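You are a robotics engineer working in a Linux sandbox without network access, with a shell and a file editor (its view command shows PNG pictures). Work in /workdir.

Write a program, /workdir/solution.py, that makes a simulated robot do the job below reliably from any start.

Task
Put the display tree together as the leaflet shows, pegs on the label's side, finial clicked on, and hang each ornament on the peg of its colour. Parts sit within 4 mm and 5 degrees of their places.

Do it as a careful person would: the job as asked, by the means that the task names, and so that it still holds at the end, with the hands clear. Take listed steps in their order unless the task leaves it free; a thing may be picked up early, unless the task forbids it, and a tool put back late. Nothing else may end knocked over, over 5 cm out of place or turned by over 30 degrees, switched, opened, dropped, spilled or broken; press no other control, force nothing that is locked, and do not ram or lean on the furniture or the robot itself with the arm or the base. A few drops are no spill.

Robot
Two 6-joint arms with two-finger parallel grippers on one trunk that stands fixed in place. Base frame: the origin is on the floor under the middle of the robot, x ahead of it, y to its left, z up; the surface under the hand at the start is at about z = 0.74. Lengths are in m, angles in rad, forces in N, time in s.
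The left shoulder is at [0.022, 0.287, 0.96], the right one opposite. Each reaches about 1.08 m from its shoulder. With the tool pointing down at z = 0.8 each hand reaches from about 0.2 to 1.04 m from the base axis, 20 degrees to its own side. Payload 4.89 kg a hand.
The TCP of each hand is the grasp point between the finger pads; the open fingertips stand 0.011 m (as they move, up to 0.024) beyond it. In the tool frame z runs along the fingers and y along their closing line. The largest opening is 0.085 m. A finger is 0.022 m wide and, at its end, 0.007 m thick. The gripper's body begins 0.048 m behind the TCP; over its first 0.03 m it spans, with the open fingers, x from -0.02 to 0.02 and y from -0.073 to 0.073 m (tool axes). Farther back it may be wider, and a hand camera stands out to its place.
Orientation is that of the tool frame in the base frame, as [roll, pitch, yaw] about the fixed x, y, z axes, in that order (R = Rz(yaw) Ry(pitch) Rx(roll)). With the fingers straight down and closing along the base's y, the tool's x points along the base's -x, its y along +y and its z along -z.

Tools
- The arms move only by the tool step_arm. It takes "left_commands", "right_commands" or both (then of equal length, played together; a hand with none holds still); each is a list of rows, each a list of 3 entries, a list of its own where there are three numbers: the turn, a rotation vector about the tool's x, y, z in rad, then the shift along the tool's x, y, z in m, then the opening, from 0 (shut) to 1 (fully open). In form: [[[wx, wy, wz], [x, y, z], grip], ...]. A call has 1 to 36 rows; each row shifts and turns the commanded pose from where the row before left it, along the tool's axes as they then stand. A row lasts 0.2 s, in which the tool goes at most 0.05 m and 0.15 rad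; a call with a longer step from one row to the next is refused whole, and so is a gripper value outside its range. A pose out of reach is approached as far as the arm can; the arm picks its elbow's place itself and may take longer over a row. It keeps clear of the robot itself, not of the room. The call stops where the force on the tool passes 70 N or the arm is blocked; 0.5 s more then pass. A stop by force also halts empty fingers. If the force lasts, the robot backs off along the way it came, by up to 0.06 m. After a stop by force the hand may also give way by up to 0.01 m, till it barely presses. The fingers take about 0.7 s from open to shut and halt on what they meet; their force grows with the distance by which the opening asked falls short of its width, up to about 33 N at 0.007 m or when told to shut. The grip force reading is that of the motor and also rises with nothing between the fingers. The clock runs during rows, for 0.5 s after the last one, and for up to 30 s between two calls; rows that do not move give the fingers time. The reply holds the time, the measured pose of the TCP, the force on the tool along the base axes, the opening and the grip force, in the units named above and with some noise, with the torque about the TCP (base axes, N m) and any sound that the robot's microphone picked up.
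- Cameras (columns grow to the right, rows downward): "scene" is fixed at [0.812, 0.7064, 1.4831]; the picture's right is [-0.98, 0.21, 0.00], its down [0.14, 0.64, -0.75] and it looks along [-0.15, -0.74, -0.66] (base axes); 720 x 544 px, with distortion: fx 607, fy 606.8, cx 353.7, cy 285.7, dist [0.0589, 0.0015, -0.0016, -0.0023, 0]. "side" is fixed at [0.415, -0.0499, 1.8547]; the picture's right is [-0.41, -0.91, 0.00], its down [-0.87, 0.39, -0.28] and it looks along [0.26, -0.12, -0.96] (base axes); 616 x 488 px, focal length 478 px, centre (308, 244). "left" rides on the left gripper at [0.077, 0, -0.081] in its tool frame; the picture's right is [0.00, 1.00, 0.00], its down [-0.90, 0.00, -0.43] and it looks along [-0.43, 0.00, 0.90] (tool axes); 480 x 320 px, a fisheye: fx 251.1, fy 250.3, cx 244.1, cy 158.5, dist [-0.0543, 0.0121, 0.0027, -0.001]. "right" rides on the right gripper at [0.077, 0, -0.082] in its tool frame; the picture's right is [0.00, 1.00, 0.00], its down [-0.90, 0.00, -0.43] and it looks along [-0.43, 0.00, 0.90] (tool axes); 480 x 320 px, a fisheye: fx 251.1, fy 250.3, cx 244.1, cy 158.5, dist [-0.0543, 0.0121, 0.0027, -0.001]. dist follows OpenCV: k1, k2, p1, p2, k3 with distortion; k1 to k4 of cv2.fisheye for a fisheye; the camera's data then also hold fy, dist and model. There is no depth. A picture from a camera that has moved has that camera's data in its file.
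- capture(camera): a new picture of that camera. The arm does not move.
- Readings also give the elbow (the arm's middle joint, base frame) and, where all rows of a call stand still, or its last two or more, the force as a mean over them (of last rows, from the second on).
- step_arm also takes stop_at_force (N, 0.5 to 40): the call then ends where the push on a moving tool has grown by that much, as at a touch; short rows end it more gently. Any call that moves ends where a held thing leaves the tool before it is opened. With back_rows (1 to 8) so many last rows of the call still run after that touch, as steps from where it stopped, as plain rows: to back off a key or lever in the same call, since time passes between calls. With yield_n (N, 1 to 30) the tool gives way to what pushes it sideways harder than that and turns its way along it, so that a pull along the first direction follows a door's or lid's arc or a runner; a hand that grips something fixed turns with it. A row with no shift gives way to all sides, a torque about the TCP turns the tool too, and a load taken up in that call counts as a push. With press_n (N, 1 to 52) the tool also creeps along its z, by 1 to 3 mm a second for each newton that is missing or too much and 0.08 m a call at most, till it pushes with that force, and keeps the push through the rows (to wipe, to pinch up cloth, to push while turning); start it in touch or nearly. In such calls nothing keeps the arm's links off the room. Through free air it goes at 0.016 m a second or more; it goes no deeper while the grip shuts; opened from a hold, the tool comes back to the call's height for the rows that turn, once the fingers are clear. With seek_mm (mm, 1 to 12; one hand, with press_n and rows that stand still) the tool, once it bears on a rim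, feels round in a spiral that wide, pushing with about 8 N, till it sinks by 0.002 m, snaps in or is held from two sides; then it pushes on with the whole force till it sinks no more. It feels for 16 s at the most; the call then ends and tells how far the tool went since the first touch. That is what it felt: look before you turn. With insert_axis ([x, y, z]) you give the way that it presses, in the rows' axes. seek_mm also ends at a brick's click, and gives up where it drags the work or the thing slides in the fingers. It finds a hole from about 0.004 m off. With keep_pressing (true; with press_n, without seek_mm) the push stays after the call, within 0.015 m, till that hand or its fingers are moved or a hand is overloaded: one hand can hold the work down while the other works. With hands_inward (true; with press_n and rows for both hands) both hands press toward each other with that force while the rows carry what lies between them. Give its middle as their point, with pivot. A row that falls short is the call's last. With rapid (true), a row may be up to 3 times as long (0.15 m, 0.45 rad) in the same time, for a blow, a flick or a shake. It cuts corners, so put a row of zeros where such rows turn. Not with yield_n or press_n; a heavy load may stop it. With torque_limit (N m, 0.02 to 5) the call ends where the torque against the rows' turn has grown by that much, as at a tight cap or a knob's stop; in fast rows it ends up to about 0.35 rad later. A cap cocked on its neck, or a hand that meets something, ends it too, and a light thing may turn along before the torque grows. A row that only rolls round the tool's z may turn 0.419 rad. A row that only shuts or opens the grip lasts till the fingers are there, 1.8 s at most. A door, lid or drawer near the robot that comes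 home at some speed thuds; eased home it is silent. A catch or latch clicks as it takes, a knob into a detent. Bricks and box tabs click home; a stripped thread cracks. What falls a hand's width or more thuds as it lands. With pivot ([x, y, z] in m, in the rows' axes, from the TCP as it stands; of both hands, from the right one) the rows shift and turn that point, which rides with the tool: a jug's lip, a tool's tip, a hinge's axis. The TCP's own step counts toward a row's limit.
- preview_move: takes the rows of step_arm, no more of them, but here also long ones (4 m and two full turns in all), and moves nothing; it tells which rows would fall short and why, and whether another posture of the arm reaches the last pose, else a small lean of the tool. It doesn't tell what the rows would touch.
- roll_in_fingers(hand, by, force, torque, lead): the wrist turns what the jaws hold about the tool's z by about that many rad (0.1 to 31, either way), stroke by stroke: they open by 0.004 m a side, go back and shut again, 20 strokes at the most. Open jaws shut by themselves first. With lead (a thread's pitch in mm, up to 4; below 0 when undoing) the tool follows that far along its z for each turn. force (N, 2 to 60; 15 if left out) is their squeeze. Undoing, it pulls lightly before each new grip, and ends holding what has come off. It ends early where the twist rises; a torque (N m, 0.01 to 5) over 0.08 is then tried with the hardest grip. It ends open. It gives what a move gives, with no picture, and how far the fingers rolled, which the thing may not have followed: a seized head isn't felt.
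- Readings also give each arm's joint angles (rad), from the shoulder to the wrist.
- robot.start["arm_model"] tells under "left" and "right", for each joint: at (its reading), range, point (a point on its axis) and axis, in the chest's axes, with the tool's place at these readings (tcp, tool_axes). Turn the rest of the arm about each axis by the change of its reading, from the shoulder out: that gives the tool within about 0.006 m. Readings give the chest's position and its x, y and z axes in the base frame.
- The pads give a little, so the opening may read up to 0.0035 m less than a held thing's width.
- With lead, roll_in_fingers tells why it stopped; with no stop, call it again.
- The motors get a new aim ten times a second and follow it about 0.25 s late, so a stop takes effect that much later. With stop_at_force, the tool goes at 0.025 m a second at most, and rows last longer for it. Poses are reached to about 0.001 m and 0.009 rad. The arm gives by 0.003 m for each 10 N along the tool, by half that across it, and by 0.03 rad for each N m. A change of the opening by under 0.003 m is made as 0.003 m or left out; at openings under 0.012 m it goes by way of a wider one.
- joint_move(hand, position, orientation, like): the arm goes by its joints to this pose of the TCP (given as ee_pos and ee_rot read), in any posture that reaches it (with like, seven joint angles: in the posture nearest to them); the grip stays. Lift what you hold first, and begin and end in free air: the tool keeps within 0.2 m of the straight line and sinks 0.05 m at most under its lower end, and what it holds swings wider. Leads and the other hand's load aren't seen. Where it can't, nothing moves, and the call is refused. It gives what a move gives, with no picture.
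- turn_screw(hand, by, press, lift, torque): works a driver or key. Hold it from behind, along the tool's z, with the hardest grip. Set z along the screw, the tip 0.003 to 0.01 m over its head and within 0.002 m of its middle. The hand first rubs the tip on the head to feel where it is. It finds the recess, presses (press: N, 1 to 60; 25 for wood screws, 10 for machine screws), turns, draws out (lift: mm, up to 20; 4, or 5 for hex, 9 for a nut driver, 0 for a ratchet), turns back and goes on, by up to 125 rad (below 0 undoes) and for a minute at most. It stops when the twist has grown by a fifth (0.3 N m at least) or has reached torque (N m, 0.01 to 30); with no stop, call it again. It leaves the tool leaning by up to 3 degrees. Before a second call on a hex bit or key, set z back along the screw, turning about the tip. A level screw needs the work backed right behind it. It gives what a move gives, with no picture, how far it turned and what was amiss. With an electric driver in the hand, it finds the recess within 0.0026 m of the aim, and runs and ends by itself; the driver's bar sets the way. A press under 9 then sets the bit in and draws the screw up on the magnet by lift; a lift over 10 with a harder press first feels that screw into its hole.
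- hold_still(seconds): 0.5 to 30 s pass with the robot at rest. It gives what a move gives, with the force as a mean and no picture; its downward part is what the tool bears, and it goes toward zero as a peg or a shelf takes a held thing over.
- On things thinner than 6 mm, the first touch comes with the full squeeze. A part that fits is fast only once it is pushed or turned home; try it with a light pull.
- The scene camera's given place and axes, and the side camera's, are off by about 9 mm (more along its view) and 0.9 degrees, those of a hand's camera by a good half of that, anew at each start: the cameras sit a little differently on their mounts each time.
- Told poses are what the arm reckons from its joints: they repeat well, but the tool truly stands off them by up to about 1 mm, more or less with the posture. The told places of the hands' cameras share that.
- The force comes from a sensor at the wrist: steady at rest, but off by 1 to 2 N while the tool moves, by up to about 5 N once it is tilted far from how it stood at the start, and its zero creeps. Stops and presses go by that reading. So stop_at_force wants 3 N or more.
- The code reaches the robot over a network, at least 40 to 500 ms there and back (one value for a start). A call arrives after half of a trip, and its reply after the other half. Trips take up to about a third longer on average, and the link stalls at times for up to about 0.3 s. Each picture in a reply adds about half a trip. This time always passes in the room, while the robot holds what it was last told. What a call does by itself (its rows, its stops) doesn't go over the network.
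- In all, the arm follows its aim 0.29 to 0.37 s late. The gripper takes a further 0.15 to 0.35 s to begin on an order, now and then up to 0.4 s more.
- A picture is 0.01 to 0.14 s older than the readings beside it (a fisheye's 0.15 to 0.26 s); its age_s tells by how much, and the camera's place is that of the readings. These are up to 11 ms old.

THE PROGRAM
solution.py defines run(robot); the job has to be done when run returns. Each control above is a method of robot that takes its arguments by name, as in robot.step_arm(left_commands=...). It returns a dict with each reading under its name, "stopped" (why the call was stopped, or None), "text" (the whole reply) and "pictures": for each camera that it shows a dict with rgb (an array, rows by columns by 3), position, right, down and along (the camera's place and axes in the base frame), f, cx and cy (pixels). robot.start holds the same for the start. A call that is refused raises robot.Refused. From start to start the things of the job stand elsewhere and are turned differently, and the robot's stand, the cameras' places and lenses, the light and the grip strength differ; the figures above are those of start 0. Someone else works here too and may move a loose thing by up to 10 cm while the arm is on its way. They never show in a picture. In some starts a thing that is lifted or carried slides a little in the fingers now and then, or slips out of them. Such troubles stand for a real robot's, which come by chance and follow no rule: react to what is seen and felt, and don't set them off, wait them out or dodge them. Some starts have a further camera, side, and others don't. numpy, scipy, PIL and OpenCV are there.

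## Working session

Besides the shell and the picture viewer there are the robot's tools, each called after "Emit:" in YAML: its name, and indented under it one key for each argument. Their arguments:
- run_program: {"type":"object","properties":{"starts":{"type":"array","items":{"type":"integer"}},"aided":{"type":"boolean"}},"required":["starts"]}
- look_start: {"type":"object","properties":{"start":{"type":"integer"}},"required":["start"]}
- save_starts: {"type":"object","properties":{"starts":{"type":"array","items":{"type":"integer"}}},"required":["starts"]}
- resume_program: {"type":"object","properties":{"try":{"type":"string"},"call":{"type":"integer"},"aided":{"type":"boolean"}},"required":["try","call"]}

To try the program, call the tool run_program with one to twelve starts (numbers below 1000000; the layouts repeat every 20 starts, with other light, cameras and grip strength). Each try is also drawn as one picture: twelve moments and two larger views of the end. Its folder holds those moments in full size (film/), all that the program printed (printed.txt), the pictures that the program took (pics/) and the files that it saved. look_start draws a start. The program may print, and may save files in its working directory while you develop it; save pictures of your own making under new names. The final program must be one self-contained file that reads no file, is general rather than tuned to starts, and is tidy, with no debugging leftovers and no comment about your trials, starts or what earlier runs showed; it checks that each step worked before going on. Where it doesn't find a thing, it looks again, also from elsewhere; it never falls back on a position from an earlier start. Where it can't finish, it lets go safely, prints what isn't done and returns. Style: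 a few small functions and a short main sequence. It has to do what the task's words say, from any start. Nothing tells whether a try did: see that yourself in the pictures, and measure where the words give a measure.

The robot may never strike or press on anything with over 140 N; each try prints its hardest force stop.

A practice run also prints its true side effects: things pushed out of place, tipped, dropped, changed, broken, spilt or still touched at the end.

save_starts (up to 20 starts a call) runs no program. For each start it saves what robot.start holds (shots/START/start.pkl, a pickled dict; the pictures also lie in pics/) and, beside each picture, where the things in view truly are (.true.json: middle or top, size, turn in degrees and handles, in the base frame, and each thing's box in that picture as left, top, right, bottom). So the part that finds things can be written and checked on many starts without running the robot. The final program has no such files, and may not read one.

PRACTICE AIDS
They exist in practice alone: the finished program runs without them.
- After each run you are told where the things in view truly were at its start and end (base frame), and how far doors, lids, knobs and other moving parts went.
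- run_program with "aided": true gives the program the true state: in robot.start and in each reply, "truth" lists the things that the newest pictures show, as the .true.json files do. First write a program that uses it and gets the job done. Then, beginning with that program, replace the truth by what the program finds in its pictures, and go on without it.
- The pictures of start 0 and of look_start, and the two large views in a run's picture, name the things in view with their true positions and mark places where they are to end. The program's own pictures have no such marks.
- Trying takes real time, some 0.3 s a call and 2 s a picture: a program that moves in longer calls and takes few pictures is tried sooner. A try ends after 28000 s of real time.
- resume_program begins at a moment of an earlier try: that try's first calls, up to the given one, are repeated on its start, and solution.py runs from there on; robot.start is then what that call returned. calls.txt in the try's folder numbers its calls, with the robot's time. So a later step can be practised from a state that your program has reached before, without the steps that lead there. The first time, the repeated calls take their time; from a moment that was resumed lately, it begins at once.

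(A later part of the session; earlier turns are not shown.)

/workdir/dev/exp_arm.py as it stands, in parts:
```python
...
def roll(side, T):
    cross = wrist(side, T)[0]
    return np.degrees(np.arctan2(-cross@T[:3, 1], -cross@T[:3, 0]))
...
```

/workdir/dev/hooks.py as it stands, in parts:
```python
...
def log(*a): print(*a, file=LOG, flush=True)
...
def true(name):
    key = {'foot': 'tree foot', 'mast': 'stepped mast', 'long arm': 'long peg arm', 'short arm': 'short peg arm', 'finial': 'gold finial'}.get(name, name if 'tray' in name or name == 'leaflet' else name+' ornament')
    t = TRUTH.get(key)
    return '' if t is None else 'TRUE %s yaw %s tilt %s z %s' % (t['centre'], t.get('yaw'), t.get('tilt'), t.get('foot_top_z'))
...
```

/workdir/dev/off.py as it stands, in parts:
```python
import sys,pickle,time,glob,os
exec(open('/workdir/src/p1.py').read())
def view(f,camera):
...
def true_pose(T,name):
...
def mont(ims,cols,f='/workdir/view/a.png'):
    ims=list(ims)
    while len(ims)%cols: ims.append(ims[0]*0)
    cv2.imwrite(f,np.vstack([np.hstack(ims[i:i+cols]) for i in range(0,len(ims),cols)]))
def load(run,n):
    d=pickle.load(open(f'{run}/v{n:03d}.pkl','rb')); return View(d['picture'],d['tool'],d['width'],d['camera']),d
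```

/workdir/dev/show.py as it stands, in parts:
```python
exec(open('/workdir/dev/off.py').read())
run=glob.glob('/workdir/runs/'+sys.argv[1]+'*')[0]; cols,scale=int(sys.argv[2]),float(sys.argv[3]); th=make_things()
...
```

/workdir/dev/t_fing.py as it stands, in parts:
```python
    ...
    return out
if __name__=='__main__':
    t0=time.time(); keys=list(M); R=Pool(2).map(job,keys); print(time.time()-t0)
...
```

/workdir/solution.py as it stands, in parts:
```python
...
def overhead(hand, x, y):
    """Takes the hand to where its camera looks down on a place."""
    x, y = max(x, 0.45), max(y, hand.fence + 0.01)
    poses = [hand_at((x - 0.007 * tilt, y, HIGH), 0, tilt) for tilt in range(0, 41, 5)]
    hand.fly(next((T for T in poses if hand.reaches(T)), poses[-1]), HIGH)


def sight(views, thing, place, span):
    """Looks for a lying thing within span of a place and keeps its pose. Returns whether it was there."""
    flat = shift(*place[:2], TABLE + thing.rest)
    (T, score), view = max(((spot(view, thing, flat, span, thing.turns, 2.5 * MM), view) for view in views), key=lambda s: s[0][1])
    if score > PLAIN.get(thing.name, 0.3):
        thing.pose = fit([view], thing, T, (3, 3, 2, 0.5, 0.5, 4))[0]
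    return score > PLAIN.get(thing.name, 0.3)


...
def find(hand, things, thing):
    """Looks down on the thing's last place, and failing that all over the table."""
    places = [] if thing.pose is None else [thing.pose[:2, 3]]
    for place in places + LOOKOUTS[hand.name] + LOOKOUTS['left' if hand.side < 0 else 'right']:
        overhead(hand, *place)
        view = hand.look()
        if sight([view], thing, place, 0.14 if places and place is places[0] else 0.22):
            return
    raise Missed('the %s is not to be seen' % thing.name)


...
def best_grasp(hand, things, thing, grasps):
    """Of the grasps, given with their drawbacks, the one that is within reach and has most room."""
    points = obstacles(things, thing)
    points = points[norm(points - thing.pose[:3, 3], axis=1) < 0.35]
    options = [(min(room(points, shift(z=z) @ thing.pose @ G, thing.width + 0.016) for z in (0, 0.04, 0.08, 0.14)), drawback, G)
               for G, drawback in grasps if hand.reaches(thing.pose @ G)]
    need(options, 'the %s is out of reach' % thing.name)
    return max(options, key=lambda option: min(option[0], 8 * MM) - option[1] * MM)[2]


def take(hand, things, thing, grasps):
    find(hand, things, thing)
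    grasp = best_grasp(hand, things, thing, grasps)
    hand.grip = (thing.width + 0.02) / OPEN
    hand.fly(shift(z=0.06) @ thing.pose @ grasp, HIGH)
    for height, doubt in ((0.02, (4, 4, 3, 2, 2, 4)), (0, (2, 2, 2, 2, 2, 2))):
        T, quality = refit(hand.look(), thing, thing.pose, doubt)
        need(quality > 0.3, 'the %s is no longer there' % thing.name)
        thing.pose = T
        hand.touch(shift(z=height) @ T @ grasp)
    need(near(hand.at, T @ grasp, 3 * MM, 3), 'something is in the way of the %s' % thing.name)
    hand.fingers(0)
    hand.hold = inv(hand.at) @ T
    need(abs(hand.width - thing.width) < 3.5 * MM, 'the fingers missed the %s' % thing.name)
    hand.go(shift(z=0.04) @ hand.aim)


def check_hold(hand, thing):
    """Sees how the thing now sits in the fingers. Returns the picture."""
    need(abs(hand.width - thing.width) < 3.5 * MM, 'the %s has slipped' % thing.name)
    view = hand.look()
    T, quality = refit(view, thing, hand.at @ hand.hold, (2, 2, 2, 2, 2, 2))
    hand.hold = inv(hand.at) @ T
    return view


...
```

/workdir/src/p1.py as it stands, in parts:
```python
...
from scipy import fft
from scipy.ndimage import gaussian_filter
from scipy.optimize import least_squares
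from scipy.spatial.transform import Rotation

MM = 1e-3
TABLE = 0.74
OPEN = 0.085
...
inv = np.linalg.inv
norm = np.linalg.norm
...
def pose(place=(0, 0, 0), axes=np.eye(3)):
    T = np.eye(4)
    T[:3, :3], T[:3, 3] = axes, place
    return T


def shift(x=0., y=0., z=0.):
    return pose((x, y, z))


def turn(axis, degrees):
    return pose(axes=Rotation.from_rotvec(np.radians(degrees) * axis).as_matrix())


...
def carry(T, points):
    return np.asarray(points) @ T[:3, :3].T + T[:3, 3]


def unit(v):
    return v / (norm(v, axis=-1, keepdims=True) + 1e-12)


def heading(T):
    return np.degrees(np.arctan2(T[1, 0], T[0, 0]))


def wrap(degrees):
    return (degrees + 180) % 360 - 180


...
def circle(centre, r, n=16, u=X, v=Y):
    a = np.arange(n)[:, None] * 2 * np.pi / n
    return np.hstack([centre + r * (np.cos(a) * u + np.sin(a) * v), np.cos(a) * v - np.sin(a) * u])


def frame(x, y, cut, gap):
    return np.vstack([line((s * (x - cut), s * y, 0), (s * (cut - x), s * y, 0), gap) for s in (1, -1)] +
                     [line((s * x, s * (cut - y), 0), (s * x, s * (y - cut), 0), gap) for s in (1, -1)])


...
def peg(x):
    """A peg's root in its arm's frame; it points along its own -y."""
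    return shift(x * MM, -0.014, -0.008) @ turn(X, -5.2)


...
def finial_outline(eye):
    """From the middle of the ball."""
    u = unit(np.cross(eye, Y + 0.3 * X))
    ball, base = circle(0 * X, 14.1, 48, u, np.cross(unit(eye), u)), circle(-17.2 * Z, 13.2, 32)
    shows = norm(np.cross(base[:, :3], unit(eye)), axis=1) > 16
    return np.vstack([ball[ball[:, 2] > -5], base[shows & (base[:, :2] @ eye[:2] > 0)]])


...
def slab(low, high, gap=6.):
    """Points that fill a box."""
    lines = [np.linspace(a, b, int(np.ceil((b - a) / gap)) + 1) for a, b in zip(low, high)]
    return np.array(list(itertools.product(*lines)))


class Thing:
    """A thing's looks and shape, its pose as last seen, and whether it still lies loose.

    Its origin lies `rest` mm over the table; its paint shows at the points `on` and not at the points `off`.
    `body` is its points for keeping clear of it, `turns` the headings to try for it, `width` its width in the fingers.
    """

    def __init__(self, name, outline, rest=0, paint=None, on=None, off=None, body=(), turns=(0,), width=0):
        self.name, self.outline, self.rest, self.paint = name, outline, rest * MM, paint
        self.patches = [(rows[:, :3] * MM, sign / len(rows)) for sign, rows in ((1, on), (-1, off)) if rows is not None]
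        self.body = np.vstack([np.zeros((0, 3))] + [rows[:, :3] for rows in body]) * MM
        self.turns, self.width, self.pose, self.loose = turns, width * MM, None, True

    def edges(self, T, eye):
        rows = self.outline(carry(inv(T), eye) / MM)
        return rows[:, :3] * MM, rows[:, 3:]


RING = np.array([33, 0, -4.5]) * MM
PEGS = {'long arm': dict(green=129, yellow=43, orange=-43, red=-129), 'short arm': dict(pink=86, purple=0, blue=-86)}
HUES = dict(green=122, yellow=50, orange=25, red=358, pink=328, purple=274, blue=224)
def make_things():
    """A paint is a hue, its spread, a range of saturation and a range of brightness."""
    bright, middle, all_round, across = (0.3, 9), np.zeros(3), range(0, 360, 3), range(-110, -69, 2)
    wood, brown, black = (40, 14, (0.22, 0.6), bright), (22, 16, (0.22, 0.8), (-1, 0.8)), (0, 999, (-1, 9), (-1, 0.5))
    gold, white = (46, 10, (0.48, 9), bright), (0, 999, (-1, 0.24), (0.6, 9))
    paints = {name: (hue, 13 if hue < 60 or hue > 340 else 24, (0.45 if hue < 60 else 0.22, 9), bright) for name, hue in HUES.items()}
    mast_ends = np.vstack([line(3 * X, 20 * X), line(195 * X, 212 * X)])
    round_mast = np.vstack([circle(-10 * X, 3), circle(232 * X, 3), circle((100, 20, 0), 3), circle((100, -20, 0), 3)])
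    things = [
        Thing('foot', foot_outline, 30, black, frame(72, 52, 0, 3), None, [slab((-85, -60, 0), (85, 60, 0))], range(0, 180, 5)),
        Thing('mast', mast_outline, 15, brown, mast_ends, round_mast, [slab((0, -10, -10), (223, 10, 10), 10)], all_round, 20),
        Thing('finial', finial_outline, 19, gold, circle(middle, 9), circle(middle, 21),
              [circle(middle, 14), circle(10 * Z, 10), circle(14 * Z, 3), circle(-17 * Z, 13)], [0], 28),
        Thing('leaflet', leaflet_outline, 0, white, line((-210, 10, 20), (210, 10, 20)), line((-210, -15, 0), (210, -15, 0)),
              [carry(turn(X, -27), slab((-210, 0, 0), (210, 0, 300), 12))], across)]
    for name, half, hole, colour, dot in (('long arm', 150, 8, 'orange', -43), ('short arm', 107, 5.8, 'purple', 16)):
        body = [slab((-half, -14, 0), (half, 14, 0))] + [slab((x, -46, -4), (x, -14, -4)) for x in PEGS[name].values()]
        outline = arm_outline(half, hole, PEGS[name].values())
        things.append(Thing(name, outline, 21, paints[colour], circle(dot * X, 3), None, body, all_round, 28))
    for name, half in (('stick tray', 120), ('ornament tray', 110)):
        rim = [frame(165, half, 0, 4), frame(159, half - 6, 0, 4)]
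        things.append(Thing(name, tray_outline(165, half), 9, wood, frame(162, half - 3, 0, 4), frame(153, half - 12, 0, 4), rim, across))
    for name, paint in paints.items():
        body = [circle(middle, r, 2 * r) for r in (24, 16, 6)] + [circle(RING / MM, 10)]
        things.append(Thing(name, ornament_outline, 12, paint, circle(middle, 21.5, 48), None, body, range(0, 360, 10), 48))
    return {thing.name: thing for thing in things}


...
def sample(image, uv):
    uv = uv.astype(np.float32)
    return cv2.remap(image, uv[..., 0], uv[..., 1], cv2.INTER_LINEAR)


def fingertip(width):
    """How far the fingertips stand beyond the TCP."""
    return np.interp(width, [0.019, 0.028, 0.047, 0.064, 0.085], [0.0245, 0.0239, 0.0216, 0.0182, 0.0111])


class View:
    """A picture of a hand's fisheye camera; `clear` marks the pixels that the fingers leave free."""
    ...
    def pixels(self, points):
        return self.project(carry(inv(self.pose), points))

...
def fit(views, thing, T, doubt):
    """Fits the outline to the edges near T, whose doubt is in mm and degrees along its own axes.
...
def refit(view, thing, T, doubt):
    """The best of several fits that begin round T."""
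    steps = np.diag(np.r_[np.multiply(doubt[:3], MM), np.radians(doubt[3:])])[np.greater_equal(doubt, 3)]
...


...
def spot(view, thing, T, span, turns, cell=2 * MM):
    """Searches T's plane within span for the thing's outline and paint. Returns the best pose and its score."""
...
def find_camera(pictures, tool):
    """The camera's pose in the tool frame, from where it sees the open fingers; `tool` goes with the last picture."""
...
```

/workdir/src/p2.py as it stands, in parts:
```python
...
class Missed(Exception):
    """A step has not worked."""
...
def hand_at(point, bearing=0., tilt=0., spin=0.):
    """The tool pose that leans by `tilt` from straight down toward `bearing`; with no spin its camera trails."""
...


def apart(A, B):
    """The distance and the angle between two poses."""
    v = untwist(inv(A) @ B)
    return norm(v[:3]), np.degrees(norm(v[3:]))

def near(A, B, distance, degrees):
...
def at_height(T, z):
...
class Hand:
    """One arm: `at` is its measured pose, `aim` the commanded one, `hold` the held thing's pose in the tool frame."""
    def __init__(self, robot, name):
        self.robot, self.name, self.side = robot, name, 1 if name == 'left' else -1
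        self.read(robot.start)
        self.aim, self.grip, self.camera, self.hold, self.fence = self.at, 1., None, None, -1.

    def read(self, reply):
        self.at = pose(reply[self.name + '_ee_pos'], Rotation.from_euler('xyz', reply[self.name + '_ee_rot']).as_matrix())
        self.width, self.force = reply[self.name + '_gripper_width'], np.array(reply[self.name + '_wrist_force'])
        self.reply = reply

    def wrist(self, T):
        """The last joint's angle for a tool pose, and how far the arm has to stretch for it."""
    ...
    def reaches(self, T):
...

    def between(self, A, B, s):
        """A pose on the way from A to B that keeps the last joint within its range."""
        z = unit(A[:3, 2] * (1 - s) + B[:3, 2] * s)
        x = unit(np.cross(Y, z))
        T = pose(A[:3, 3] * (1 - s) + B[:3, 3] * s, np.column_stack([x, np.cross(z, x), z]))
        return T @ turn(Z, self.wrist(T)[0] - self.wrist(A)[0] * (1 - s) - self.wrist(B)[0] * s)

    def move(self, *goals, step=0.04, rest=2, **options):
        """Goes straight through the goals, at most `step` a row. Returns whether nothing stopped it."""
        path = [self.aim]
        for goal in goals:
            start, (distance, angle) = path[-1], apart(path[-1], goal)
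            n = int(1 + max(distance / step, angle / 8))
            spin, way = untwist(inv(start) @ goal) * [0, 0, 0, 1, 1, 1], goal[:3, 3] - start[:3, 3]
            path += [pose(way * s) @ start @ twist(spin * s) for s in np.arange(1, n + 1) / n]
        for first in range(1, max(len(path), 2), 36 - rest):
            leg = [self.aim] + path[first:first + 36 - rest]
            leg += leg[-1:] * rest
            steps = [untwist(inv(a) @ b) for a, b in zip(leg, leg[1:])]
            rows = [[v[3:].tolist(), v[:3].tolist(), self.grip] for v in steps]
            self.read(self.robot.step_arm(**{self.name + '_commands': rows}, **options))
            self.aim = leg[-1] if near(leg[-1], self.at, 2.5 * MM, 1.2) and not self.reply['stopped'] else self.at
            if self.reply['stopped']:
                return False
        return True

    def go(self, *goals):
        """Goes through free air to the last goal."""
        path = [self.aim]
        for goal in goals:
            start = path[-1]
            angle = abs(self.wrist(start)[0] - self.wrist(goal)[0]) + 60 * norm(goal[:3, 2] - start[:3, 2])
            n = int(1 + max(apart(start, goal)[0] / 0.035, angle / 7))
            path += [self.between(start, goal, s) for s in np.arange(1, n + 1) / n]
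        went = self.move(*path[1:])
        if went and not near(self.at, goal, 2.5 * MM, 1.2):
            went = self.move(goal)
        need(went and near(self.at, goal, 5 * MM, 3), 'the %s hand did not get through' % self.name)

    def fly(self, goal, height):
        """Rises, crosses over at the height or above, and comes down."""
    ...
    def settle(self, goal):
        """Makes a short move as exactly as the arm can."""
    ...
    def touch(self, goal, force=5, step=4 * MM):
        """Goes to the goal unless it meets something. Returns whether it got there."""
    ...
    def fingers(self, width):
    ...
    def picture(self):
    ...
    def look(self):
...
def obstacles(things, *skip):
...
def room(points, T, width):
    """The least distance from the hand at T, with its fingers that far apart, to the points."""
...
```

View /workdir/view/a.png

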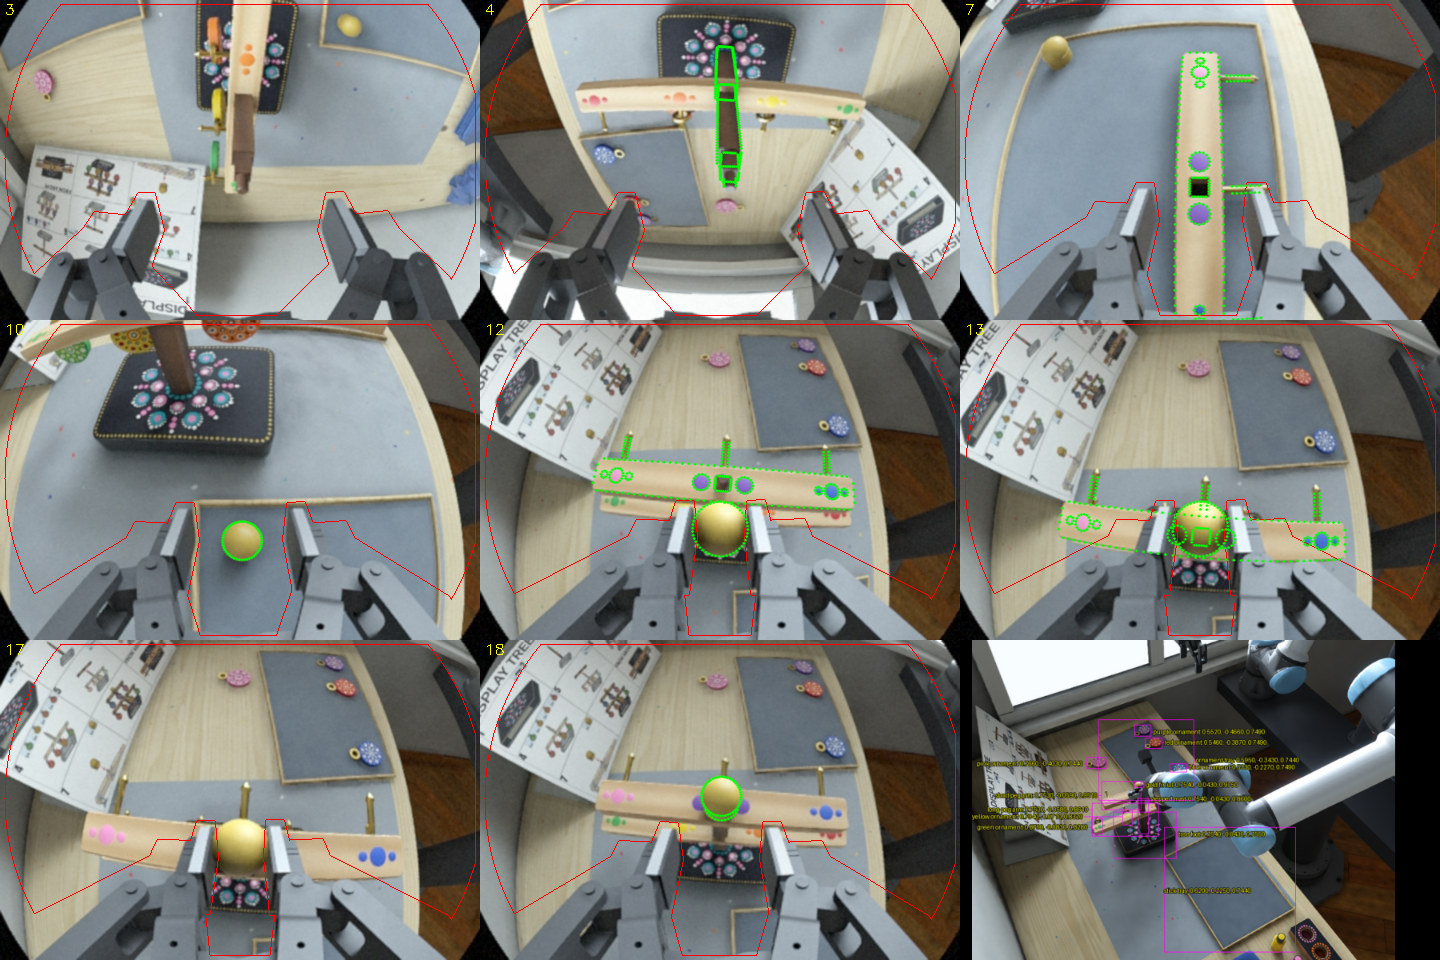

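```bash
cd /workdir; python3 - <<'E'
s=open('src/p1.py').read()
s=s.replace("circle(0 * X, 14.1, 48,","circle(0 * X, 14.3, 48,")
s=s.replace("from scipy.ndimage import gaussian_filter\nfrom scipy.optimize import least_squares\n","from scipy.ndimage import distance_transform_edt, gaussian_filter\nfrom scipy.sparse import coo_matrix\nfrom scipy.sparse.csgraph import dijkstra\n")
s=s.replace('''    """A thing's looks and shape, its pose as last seen, and whether it still lies loose.''','''    """A thing's looks and shape, its pose as last seen, and whether it is on the tree.''')
s=s.replace("self.turns, self.width, self.pose, self.loose = turns, width * MM, None, True","self.turns, self.width, self.pose, self.mounted = turns, width * MM, None, False")
open('src/p1.py','w').write(s)
s=open('src/p2.py').read()
a=s.index("    def between("); b=s.index("    def move(")
s=s[:a]+'''    def rolled(self, place, z, like):
        """The tool pose at a place and along z that has the last joint at the angle `like`."""
        x = unit(np.cross(Y, z))
        T = pose(place, np.column_stack([x, np.cross(unit(z), x), unit(z)]))
        return T @ turn(Z, self.wrist(T)[0] - like)

'''+s[b:]
s=s.replace('''            start = path[-1]
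            angle = abs(self.wrist(start)[0] - self.wrist(goal)[0]) + 60 * norm(goal[:3, 2] - start[:3, 2])
            n = int(1 + max(apart(start, goal)[0] / 0.035, angle / 7))
            path += [self.between(start, goal, s) for s in np.arange(1, n + 1) / n]
''','''            a, b = (np.r_[T[:3, 3], T[:3, 2], self.wrist(T)[0]] for T in (path[-1], goal))
            n = int(1 + max(norm((b - a)[:3]) / 0.035, (60 * norm((b - a)[3:6]) + abs(b - a)[6]) / 7))
            path += [self.rolled(v[:3], v[3:6], v[6]) for v in np.linspace(a, b, n + 1)[1:]]
''').replace('''"""Goes through free air to the last goal."""''','''"""Goes through free air by way of the goals, keeping the last joint within its range."""''')
open('src/p2.py','w').write(s)
E
cat > src/p3.py <<'E'


# ---------------------------------------------------------------- finding

HIGH = 1.05
LOOKOUTS = dict(left=[(0.58, 0.22), (0.76, 0.18), (0.84, -0.04), (0.60, -0.04)], right=[(0.74, -0.32), (0.55, -0.32)])
LEAST_SCORE = {'foot': 0.17, 'mast': 0.1, 'long arm': 0.2, 'short arm': 0.2, 'finial': 0.4,
               'leaflet': 0.1, 'stick tray': 0.08, 'ornament tray': 0.08}


def overhead(hand, x, y):
    """Takes the hand to where its camera looks down on a place."""
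    x, y = max(x, 0.45), max(y, hand.fence + 0.01)
    poses = [hand_at((x - 0.007 * tilt, y, HIGH), 0, tilt) for tilt in range(0, 41, 5)]
    hand.fly(next((T for T in poses if hand.reaches(T)), poses[-1]), HIGH)


def park(hand):
    home = hand_at((0.42, 0.34 * hand.side, HIGH + 0.03))
    if not near(hand.at, home, 0.02, 5):
        hand.fly(home, HIGH)


def colour_at(view, T):
    """The colour of the ornament at T."""
    rim = sample(view.rgb, view.pixels(carry(T, circle(0 * X, 21.5, 48)[:, :3] * MM))[None])
    hue, saturation, _ = cv2.cvtColor(rim, cv2.COLOR_RGB2HSV)[0].T
    hue = np.degrees(np.angle(saturation ** 2 @ np.exp(1j * np.radians(hue))))
    return min(HUES, key=lambda name: abs(wrap(HUES[name] - hue)))


def sight(views, thing, place, span):
    """Looks for a lying thing within span of a place and keeps its pose. Returns whether it was there."""
    flat = shift(*place[:2], TABLE + thing.rest)
    (T, score), view = max(((spot(view, thing, flat, span, thing.turns, 2.5 * MM), view) for view in views), key=lambda s: s[0][1])
    if score < LEAST_SCORE.get(thing.name, 0.3):
        return False
    T = fit([view], thing, T, (3, 3, 2, 0.5, 0.5, 4))[0]
    if thing.name in HUES and colour_at(view, T) != thing.name:
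        return False
    thing.pose = T
    return True


def find(hand, thing):
    """Looks down on the thing's last place, and failing that all over the table. Returns the picture."""
    places = [(*place, 0.2) for name in sorted(LOOKOUTS, key=lambda name: name != hand.name) for place in LOOKOUTS[name]]
    for x, y, span in places if thing.pose is None else [(*thing.pose[:2, 3], 0.15)] + places:
        overhead(hand, x, y)
        view = hand.look()
        if sight([view], thing, (x, y), span):
            return view
    raise Missed('the %s is not to be seen' % thing.name)


def survey(hand, things):
    """Learns where the hand's camera sits and where the things on its side of the table lie."""
    shots = []
    for place in LOOKOUTS[hand.name]:
        overhead(hand, *place)
        shots.append((hand.picture(), hand.at))
    hand.camera = find_camera([picture for picture, _ in shots], hand.at)
    views = [View(*shot, hand.width, hand.camera) for shot in shots]
    names = ['stick tray', 'foot', 'mast', *PEGS, 'finial'] if hand.side > 0 else ['ornament tray', 'leaflet', *HUES]
    for name in names:
        x, y = np.mean(LOOKOUTS[hand.name], 0) + (0.33 if name == 'leaflet' else 0.05, -0.03)
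        if not sight(views, things[name], (x, y), 0.17 if name == 'leaflet' else 0.28):
            find(hand, things[name])
    if hand.side < 0:
        hand.fence = things['ornament tray'].pose[1, 3] - 0.07


def look_at(hand, point, distance, bearing, tilt):
    T = hand_at((0, 0, 0), bearing, tilt)
    hand.fly(pose(point - carry(T @ hand.camera, distance * Z)) @ T, HIGH)
    return hand.look()


def label_shows(view, T):
    """Whether the long side toward T's -y is brighter in its middle than at its ends."""
    middle, ends = (np.median(sample(view.rgb, view.pixels(carry(T, slab(*box, 2) * MM))[None]))
                    for box in (((-45, -60, -20), (45, -60, -10)), ((62, -60, -20), (72, -60, -10))))
    return middle > 1.35 * ends


def find_foot(hand, things):
    """Finds the foot, with its label toward its -y; what is on the tree goes with it."""
    foot, before = things['foot'], things['foot'].pose
    find(hand, foot)
    if abs(wrap(heading(foot.pose) + 125)) > 90:
        foot.pose = foot.pose @ turn(Z, 180)
    view = look_at(hand, carry(foot.pose, -0.03 * Y), 0.3, np.clip(wrap(heading(foot.pose) + 90), -90, 30), 15)
    foot.pose, quality = refit(view, foot, foot.pose, (3, 3, 1, 0.5, 0.5, 2))
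    need(quality > 0.4, 'the foot is no longer there')
    if not label_shows(view, foot.pose):
        foot.pose = foot.pose @ turn(Z, 180)
    for thing in things.values():
        if thing.mounted:
            thing.pose = foot.pose @ inv(before) @ thing.pose


# ---------------------------------------------------------------- taking and letting go

def best_grasp(hand, things, thing, grasps):
    """Of the grasps, given with their drawbacks, the one that is within reach and has most room."""
    points = obstacles(things, thing)
    points = points[norm(points - thing.pose[:3, 3], axis=1) < 0.45]
    options = [(min(room(points, shift(z=z) @ thing.pose @ G, thing.width + 0.016) for z in (0, 0.05, 0.12)), drawback, G)
               for G, drawback in grasps if hand.reaches(thing.pose @ G)]
    need(options, 'the %s is out of reach' % thing.name)
    return max(options, key=lambda option: min(option[0], 8 * MM) - option[1] * MM)[2]


def take(hand, things, thing, grasps):
    view = find(hand, thing)
    for other in things.values():
        if other.name in (*HUES, 'finial') and other is not thing and not other.mounted and near(other.pose, thing.pose, 0.2, 999):
            sight([view], other, other.pose[:2, 3], 0.12)
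    grasp = best_grasp(hand, things, thing, grasps)
    hand.grip = (thing.width + 0.018) / OPEN
    hand.fly(shift(z=0.06) @ thing.pose @ grasp, HIGH)
    for height, doubt in ((0.015, (4, 4, 4, 3, 3, 4)), (0, (2, 2, 2, 2, 2, 2))):
        T, quality = refit(hand.look(), thing, thing.pose, doubt)
        need(quality > 0.35, 'the %s is no longer there' % thing.name)
        thing.pose = T
        hand.touch(shift(z=height) @ T @ grasp)
    need(near(hand.at, T @ grasp, 4 * MM, 3), 'something is in the way of the %s' % thing.name)
    hand.fingers(0)
    need(abs(hand.width - thing.width) < 3.5 * MM, 'the fingers missed the %s' % thing.name)
    hand.held, hand.hold = thing, inv(hand.at) @ T
    hand.go(shift(z=0.04) @ hand.aim)


def check_hold(hand):
    """Sees how the held thing now sits in the fingers. Returns the picture."""
    need(abs(hand.width - hand.held.width) < 3.5 * MM, 'the %s has slipped' % hand.held.name)
    view = hand.look()
    T, quality = refit(view, hand.held, hand.at @ hand.hold, (3, 3, 3, 3, 3, 3))
    need(quality > 0.25, 'the %s has moved in the fingers' % hand.held.name)
    hand.hold = inv(hand.at) @ T
    return view


def let_go(hand, back=0.06):
    hand.held.pose = hand.at @ hand.hold
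    hand.fingers(hand.held.width + 0.016)
    hand.held = None
    hand.move(hand.aim @ shift(z=-back))


def lay_down(hand, T):
    hand.fly(shift(z=0.015) @ T @ inv(hand.hold), 1)
    hand.touch(shift(z=-0.006) @ T @ inv(hand.hold), 4, 2 * MM)
    let_go(hand)


def recover(hand):
    """After a miss: puts what the hand still holds back where it lay, or notes where it fell, and rises."""
    if hand.held and hand.width > hand.held.width - 6 * MM:
        lay_down(hand, hand.held.pose)
    elif hand.held:
        hand.held.pose, hand.held = at_height(hand.at @ hand.hold, TABLE + hand.held.rest), None
    hand.fingers(max(hand.width, 0.045))
    hand.move(hand.aim @ shift(z=-0.03), shift(z=0.03) @ hand.aim @ shift(z=-0.03))


def seat(hand, T, force):
    """Lowers the held thing to T; where it catches on the way, lifts it a little and tries beside."""
    for k in range(12):
        aside = turn(Z, 137.5 * k)[:3, 0] * 1.2 * MM * np.sqrt(k)
        height = (hand.at @ hand.hold - T)[2, 3]
        hand.settle(pose(aside + (height + 4 * MM * (k > 0)) * Z) @ T @ inv(hand.hold))
        hand.touch(pose(aside - 8 * MM * Z) @ T @ inv(hand.hold), force, 2 * MM)
        need(hand.width > hand.held.width - 3.5 * MM, 'the %s has slipped' % hand.held.name)
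        if (hand.at @ hand.hold - T)[2, 3] < 4 * MM:
            return
    raise Missed('the %s does not go home' % hand.held.name)


# ---------------------------------------------------------------- the foot's way

def work_place(things):
    """Where both hands can work on the tree: beside the stick tray, short of the leaflet, label to the right."""
    leaflet = carry(things['leaflet'].pose, [0.21 * X, -0.21 * X])[:, 0].min()
    return shift(min(leaflet - 0.2, 0.77), things['stick tray'].pose[1, 3] - 0.25, TABLE + 0.03)


def foot_route(things):
    """The foot's poses on its roomiest way to the work place, in steps of 1 cm or 10 degrees."""
    foot, goal, cell = things['foot'].pose, work_place(things), 2 * MM
    points = obstacles(things, things['foot'], things['mast'])
    free = np.ones((700, 700), bool)
    free[tuple(np.clip((points[points[:, 2] < TABLE + 0.04, :2].T + [[0], [0.7]]) / cell, 0, 699).astype(int))] = False
    grid = np.mgrid[-36:17, -24:21, :36]
    places, headings = foot[:2, 3] @ [1, 1j] + 0.01 * (grid[0] + 1j * grid[1]), heading(foot) + 10 * grid[2]
    rim = places[..., None] + np.exp(1j * np.radians(headings))[..., None] * (frame(85, 60, 0, 10)[:, :2] @ [MM, 1j * MM])
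    gaps = distance_transform_edt(free)[(rim.real / cell).astype(int), ((rim.imag + 0.7) / cell).astype(int)].min(-1) * cell
    nodes, edges = np.arange(gaps.size).reshape(gaps.shape), []
    for step in [(1, 0, 0), (0, 1, 0), (1, 1, 0), (1, -1, 0), (0, 0, 1)]:
        ends = np.roll(nodes, step, (0, 1, 2))
        gap = np.minimum(gaps, gaps.flat[ends]) - WOBBLE * step[2]
        cost = norm(np.multiply(step, (1, 1, 4))) * (1 + 30 * np.exp(-gap / 0.005) + 100 * np.maximum(places.real - 0.9, 0))
        edges.append(np.array([cost, nodes, ends])[:, np.abs(places - places.flat[ends]) < 0.02])
    cost, a, b = np.hstack(edges)
    costs, before = dijkstra(coo_matrix((cost, (a.astype(int), b.astype(int)))), False, nodes[36, 24, 0], True)
    way = [np.argmin(costs + (800 * np.abs(places - goal[:2, 3] @ [1, 1j]) + 5 * np.abs(wrap(headings))).ravel())]
    while before[way[0]] >= 0:
        way.insert(0, before[way[0]])
    return [shift(places.flat[k].real, places.flat[k].imag, goal[2, 3]) @ turn(Z, headings.flat[k]) for k in way]


def mast_side(hand, route):
    """The mast's pose in the foot with which the hand can follow the route farthest, and that part of the route."""
    def stretch(socket):
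        tools = [T @ socket @ MAST_GRASP for T in route]
        fine = [hand.reaches(T) and -118 < np.degrees(np.arctan2(T[1, 2], T[0, 2])) < 45 for T in tools]
        return socket, route[:(fine + [False]).index(False)]
    socket, part = max((stretch(turn(Z, 90 * k) @ UPRIGHT) for k in range(4)), key=lambda option: len(option[1]))
    need(part, 'the foot is out of reach')
    return socket, part


def wobbled(route):
    """The route with small circles in its turns: the foot turns lightly only while it slides."""
    path, phase = [], 0
    for a, b in zip(route, route[1:]):
        angle = wrap(heading(b) - heading(a))
        if abs(angle) < 1:
            path.append(b)
        for s in np.arange(1, 10) / 9 if abs(angle) >= 1 else ():
            phase += 30
            path.append(pose(WOBBLE * turn(Z, phase)[:3, 0]) @ a @ turn(Z, angle * s))
    return path + route[-1:]


# ---------------------------------------------------------------- the steps

WOBBLE = 0.01
UPRIGHT = shift(z=-0.022) @ turn(Y, -90)
ARM_TOPS = {'long arm': 0.121, 'short arm': 0.211}
MAST_GRASP = hand_at((0.062, 0, 0.017), 180, 45, 180)
ARM_GRASP = hand_at((-0.027, 0, 0.0105), 0, 45, 180)
FINIAL_GRASPS = [(hand_at((0, 0, 0), bearing, 45, 180) @ shift(z=-0.016), abs(wrap(bearing + 90)) / 60) for bearing in range(-180, 180, 15)]


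def ornament_grasps():
    """By the rim, with the fingertips just clear of what it lies on; at best leaning a little toward the ring."""
    for side, aside, lean in itertools.product((0, 180), range(-40, 41, 10), (12, 0, 22, -12, -22)):
        low = np.sign(lean) * 0.005
        G = hand_at((0, 0, -0.007 + 0.006 * np.sin(np.radians(abs(lean)))), 180 + aside, lean) @ shift(low, 0, -fingertip(0.048))
        yield G @ turn(Z, 180 - side), side / 40 + abs(aside) / 30 + abs(lean - 12) / 12


def clear_finial(hand, things, finial):
    """Lays the finial in the stick tray if it stands where the foot has to go."""
    tray = things['stick tray'].pose
    if np.all(np.abs(carry(inv(tray), finial.pose[:3, 3])[:2]) < (0.165, 0.12)):
        return
    take(hand, things, finial, FINIAL_GRASPS)
    points, places = obstacles(things, finial), carry(tray, slab((110, -90, 13), (135, 90, 13)) * MM)
    place = max(places, key=lambda place: norm((points - place)[:, :2], axis=1).min())
    lay_down(hand, pose(place, (FINIAL_GRASPS[6][0] @ hand.hold)[:3, :3]))
    find(hand, finial)


def stand_mast(hand, things, mast):
    foot = things['foot']
    find_foot(hand, things)
    socket = mast_side(hand, [foot.pose])[0]
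    take(hand, things, mast, [(MAST_GRASP, 0)])
    hand.fly(shift(z=0.04) @ foot.pose @ socket @ inv(hand.hold), 0.97)
    T, quality = refit(check_hold(hand), foot, foot.pose, (3, 3, 1, 0.5, 0.5, 2))
    need(quality > 0.4, 'the foot is no longer there')
    foot.pose = T
    hand.move(shift(z=0.028) @ T @ socket @ inv(hand.hold))
    seat(hand, T @ socket, 10)
    let_go(hand, 0.08)
    mast.mounted = True


def move_foot(hand, things, foot):
    """Slides and turns the foot to the work place, by the mast."""
    mast = things['mast']
    for _ in range(6):
        find_foot(hand, things)
        route = foot_route(things)
        if all(near(foot.pose, T, 0.025, 15) for T in route) and abs(heading(foot.pose)) < 9:
            return
        socket, route = mast_side(hand, route)
        hand.grip = 0.05 / OPEN
        hand.fly(foot.pose @ socket @ MAST_GRASP @ shift(z=-0.08), HIGH)
        need(refit(hand.look(), foot, foot.pose, (2, 2, 1, 0.5, 0.5, 2))[1] > 0.4, 'the foot is no longer there')
        need(hand.touch(foot.pose @ socket @ MAST_GRASP), 'something is in the way of the mast')
        hand.fingers(0)
        need(abs(hand.width - mast.width) < 3.5 * MM, 'the fingers missed the mast')
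        hold = inv(foot.pose) @ shift(z=2 * MM) @ hand.at
        hand.move(*[T @ hold for T in [foot.pose] + wobbled(route)], step=8 * MM)
        hand.settle(shift(z=-2 * MM) @ hand.aim)
        foot.pose = at_height(hand.at @ inv(hold), foot.pose[2, 3])
        mast.pose = foot.pose @ socket
        hand.fingers(0.05)
        hand.move(hand.aim @ shift(z=-0.08))
    raise Missed('the foot does not get to its place')


def on_mast(hand, things, height):
    """Sees from two sides how the mast stands. Returns the pose of a part at that height on it, turned like the foot."""
    foot, mast = things['foot'], things['mast']
    mast.pose = foot.pose @ UPRIGHT
    hand.grip = 1.
    views = [look_at(hand, carry(mast.pose, 0.2 * X), 0.17, bearing, 20) for bearing in (0, -90)]
    mast.pose, quality = fit(views, mast, mast.pose, (0.5, 1.5, 1.5, 1, 1, 1))
    need(quality > 0.25, 'the mast does not stand as it should')
    up = mast.pose[:3, 0]
    along = unit(np.cross(foot.pose[:3, 1], up))
    return pose(carry(mast.pose, height * X), np.column_stack([along, np.cross(up, along), up]))


def mount_arm(hand, things, arm):
    goal = on_mast(hand, things, ARM_TOPS[arm.name])
    over = at_height(goal, things['mast'].pose[2, 3] + 0.245)
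    take(hand, things, arm, [(ARM_GRASP, 0)])
    tool, lifted = over @ inv(hand.hold), at_height(hand.aim, 1.01)
    hand.go(lifted, hand.rolled(lifted[:3, 3], tool[:3, 2], hand.wrist(tool)[0]), shift(z=0.01) @ tool)
    check_hold(hand)
    hand.move(over @ inv(hand.hold))
    seat(hand, goal, 7)
    let_go(hand)
    arm.pose, quality = refit(hand.look(), arm, goal, (3, 3, 2, 2, 2, 3))
    arm.mounted = True
    need(quality > 0.35 and near(arm.pose, goal, 5 * MM, 5), 'the %s does not sit on the mast' % arm.name)


def on_peg(root, depth, pitch, drop=0.):
    """An ornament's pose with its ring at that depth on a peg and its face turned up by pitch."""
    return root @ shift(0, -depth, -drop) @ turn(X, 5.2 - pitch) @ pose(axes=np.column_stack([Z, -X, -Y])) @ pose(-RING)


def threaded(T, root):
    x, y, z = carry(inv(root) @ T, RING) / MM
    return np.hypot(x, z) < 5.5 and -27 < y < 0


def hang(hand, things, ornament):
    arm = next(things[name] for name in PEGS if ornament.name in PEGS[name])
    at_peg = peg(PEGS[arm.name][ornament.name])
    take(hand, things, ornament, ornament_grasps())
    pitch = max(5, 22 + np.degrees(np.arcsin(hand.hold[2, 0])))

    def tool(depth, drop=0.):
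        return on_peg(arm.pose @ at_peg, depth, pitch, drop) @ inv(hand.hold)

    def check_both():
        T, quality = refit(check_hold(hand), arm, arm.pose, (3, 3, 1, 1, 1, 2))
        need(quality > 0.3, 'the %s is no longer there' % arm.name)
        arm.pose = T

    stage = np.array([arm.pose[0, 3], arm.pose[1, 3] - 0.19, 0.84])
    hand.go(at_height(hand.aim, 0.84), hand.rolled(stage, hand.aim[:3, 2], hand.wrist(hand.aim)[0]),
            hand.rolled(stage, 0.3 * Y - Z, hand.wrist(tool(0.05))[0]), tool(0.05))
    for _ in range(4):
        check_both()
        hand.settle(tool(0.04))
        hand.touch(tool(0.015), 3, 2 * MM)
        check_both()
        if threaded(hand.at @ hand.hold, arm.pose @ at_peg):
            break
        hand.move(shift(y=-0.035) @ hand.aim, step=0.01)
    else:
        raise Missed('the ring does not go on its peg')
    hand.touch(tool(0.015, 3 * MM), 3, 1 * MM)
    let_go(hand, 0.045)
    view = hand.look()
    arm.pose = fit([view], arm, arm.pose, (2, 2, 1, 1, 1, 2))[0]
    T, quality = refit(view, ornament, on_peg(arm.pose @ at_peg, 0.015, 0, 3.5 * MM), (2, 2, 5, 8, 5, 4))
    ornament.mounted = quality > 0.3 and threaded(T, arm.pose @ at_peg)
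    ornament.pose = T if ornament.mounted else at_height(T, TABLE + ornament.rest)
    need(ornament.mounted, 'the %s ornament does not hang' % ornament.name)


def click_finial(hand, things, finial):
    arm = things['short arm']
    take(hand, things, finial, FINIAL_GRASPS)
    upright = pose(axes=(FINIAL_GRASPS[6][0] @ hand.hold)[:3, :3])

    def tool(height, beside=0.):
        return shift(0, beside, height) @ pose(carry(arm.pose, 0.0174 * Z)) @ upright @ inv(hand.hold)

    hand.fly(tool(0.025, 0.04), 1.02)
    T, quality = refit(check_hold(hand), arm, arm.pose, (3, 3, 1, 1, 1, 2))
    need(quality > 0.35, 'the short arm is no longer there')
    arm.pose = T
    hand.move(tool(0.02), step=0.02)
    seat(hand, tool(0.004) @ hand.hold, 4)
    hand.touch(tool(-0.008), 28, 1 * MM)
    clicked = any(sound in hand.reply['text'] for sound in ('snap', 'click'))
    hand.touch(tool(0.008), 3, 1 * MM)
    need(clicked or apart(hand.at, tool(0))[0] < 4 * MM, 'the finial does not click')
    hand.touch(tool(-0.004), 3, 1 * MM)
    let_go(hand)
    finial.mounted = True


def attempt(step, hand, other, things, *more):
    """Does a step with the other hand out of the way, afresh after each miss. Returns whether it worked."""
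    for _ in range(5):
        try:
            park(other)
            step(hand, things, *more)
            return True
        except (Missed, hand.robot.Refused) as miss:
            print('Trying again:', miss)
            try:
                recover(hand)
            except (Missed, hand.robot.Refused):
                hand.held = None
                hand.fingers(OPEN)
    return False


def run(robot):
    left, right, things = Hand(robot, 'left'), Hand(robot, 'right'), make_things()
    steps = [(survey, right), (survey, left), (clear_finial, left, 'finial'), (stand_mast, left, 'mast'), (move_foot, left, 'foot')]
    for arm, colours in PEGS.items():
        steps += [(mount_arm, left, arm)] + [(hang, right, colour) for colour in colours]
    for step, hand, *names in steps + [(click_finial, left, 'finial')]:
        if not attempt(step, hand, left if hand is right else right, things, *map(things.get, names)) and step is not hang:
            break
    park(left)
    park(right)
    missing = [name for name in ('mast', *PEGS, *HUES, 'finial') if not things[name].mounted]
    print('Not on the tree: ' + ', '.join(missing) if missing else 'The tree is done.')
E
sed -i 's/self.aim, self.grip, self.camera, self.hold, self.fence = self.at, 1., None, None, -1./self.aim, self.grip, self.fence = self.at, 1., -1.\n        self.camera = self.held = self.hold = None/' src/p2.py
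cat >> dev/hooks.py <<'E'
_attempt, _need = attempt, need
def attempt(step, hand, other, things, *more):
    log('==', step.__name__, *[t.name for t in more]); ok = _attempt(step, hand, other, things, *more)
    pickle.dump({k: t.pose for k, t in things.items()}, open('poses_%s.pkl' % step.__name__, 'wb')); return ok
def need(condition, complaint):
    if not condition: log('!!', complaint)
    _need(condition, complaint)
E
cat > dev/t_plan.py <<'E'
exec(open('/workdir/dev/off.py').read()); exec(open('/workdir/src/p2.py').read()); exec(open('/workdir/src/p3.py').read())
import json
from multiprocessing import Pool
def layout(s):
    T={}
    for f in glob.glob(f'/workdir/shots/{s}/pics/*.true.json'):
        d=json.load(open(f)); d=d if isinstance(d,list) else d.get('things',d)
        for t in d: T[t['name']]=t
    th=make_things()
    for k,t in th.items():
        try: t.pose=true_pose(T,k)
        except KeyError: print(s,'no',k)
    return th
class Rb: start={n+k:v for n in('left','right') for k,v in (('_ee_pos',[.5,0,1]),('_ee_rot',[3.14,0,3.14]),('_gripper_width',.085),('_wrist_force',[0,0,0]))}
def job(s):
    th=layout(s); L,R=Hand(Rb,'left'),Hand(Rb,'right'); R.fence=th['ornament tray'].pose[1,3]-.07; out=[]
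    f=th['finial']; tray=th['stick tray'].pose
    if not np.all(np.abs(carry(inv(tray),f.pose[:3,3])[:2])<(.165,.12)):
        G=best_grasp(L,th,f,FINIAL_GRASPS); out.append('fin %.0f'%(room(obstacles(th,f),f.pose@G,.046)*1e3)); f.pose=tray@shift(.13,.08,.013)
    im=np.full((600,500,3),255,np.uint8); px=lambda p:(int((p[0]-.45)*700),int((.32-p[1])*700))
    t0=time.time()
    for i in range(6):
        route=foot_route(th); F=th['foot']
        if all(near(F.pose,T,.025,15) for T in route) and abs(heading(F.pose))<9: break
        sock,part=mast_side(L,route); pts=obstacles(th,F,th['mast']); low=pts[pts[:,2]<.78]
        gap=min(norm(np.maximum(np.abs(carry(inv(T),low)[:,:2])-[.085,.06],0),axis=1).min() for T in wobbled(part))
        out.append('%d/%d gap %.0f hand %.0f'%(len(part),len(route),gap*1e3,min(room(pts,T@sock@MAST_GRASP,.02) for T in part)*1e3))
        for T in part: cv2.polylines(im,[np.array([px(p) for p in carry(T,np.array([[-85,-60,0],[85,-60,0],[85,60,0],[-85,60,0]])*MM)])],True,(200,160,100+50*i))
        F.pose=part[-1]
    for p in obstacles(th,th['foot']):
        if p[2]<.78: cv2.circle(im,px(p),1,(0,0,0))
    cv2.putText(im,str(s),(5,30),0,1,(0,0,255),2)
    F=th['foot'].pose; out.append('S %.3f %.3f %.0f (%.1fs)'%(F[0,3],F[1,3],heading(F),time.time()-t0))
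    th['mast'].pose=F@UPRIGHT
    for a in PEGS:
        arm=th[a]; arm.pose=F@shift(z=ARM_TOPS[a]-.022)
        for T in (arm.pose@ARM_GRASP,at_height(arm.pose,1.0)@ARM_GRASP):
            if not L.reaches(T): out.append(a+' UNREACH')
        for c,x in PEGS[a].items():
            o=th[c]
            try: G=best_grasp(R,th,o,ornament_grasps())
            except Missed: out.append(c+' NONE'); continue
            hold=inv(G); pitch=max(5,22+np.degrees(np.arcsin(hold[2,0]))); r=min(room(obstacles(th,o),shift(z=z)@o.pose@G,.064) for z in (0,.05,.12))
            H=[on_peg(arm.pose@peg(x),d,pitch)@G for d in (.015,.06)]; rh=min(room(obstacles(th,o),T,.064) for T in H)
            lean=np.degrees(np.arccos(-G[2,2])); a_=wrap(heading(G)); 
            if r<.006 or rh<.008 or abs(a_)>25 or abs(pitch-10)>5 or not all(map(R.reaches,H)): out.append('%s(r%.0f h%.0f a%.0f p%.0f%s)'%(c,r*1e3,rh*1e3,a_,pitch,'' if all(map(R.reaches,H)) else ' UNREACH'))
            o.pose=H[0]@hold
    return s,out,cv2.resize(im,None,fx=.5,fy=.5,interpolation=cv2.INTER_AREA)
if __name__=='__main__':
    R=Pool(2).map(job,range(20))
    for s,o,_ in R: print(s,'; '.join(o))
    mont([r[2] for r in R],5)
E
python3 dev/t_plan.py
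```

```text
0 no leaflet
6 no leaflet
12 no leaflet
18 no leaflet
3 no leaflet
9 no leaflet
15 no leafletmultiprocessing.pool.RemoteTraceback: 
"""
Traceback (most recent call last):
  File "/workdir/dev/t_plan.py", line 23, in job
    route=foot_route(th); F=th['foot']
  File "<string>", line 190, in foot_route
  File "<string>", line 184, in work_place
  File "<string>", line 48, in carry
TypeError: 'NoneType' object is not subscriptable
"""

The above exception was the direct cause of the following exception:

Traceback (most recent call last):
  File "/workdir/dev/t_plan.py", line 50, in <module>
    R=Pool(2).map(job,range(20))
TypeError: 'NoneType' object is not subscriptable
```

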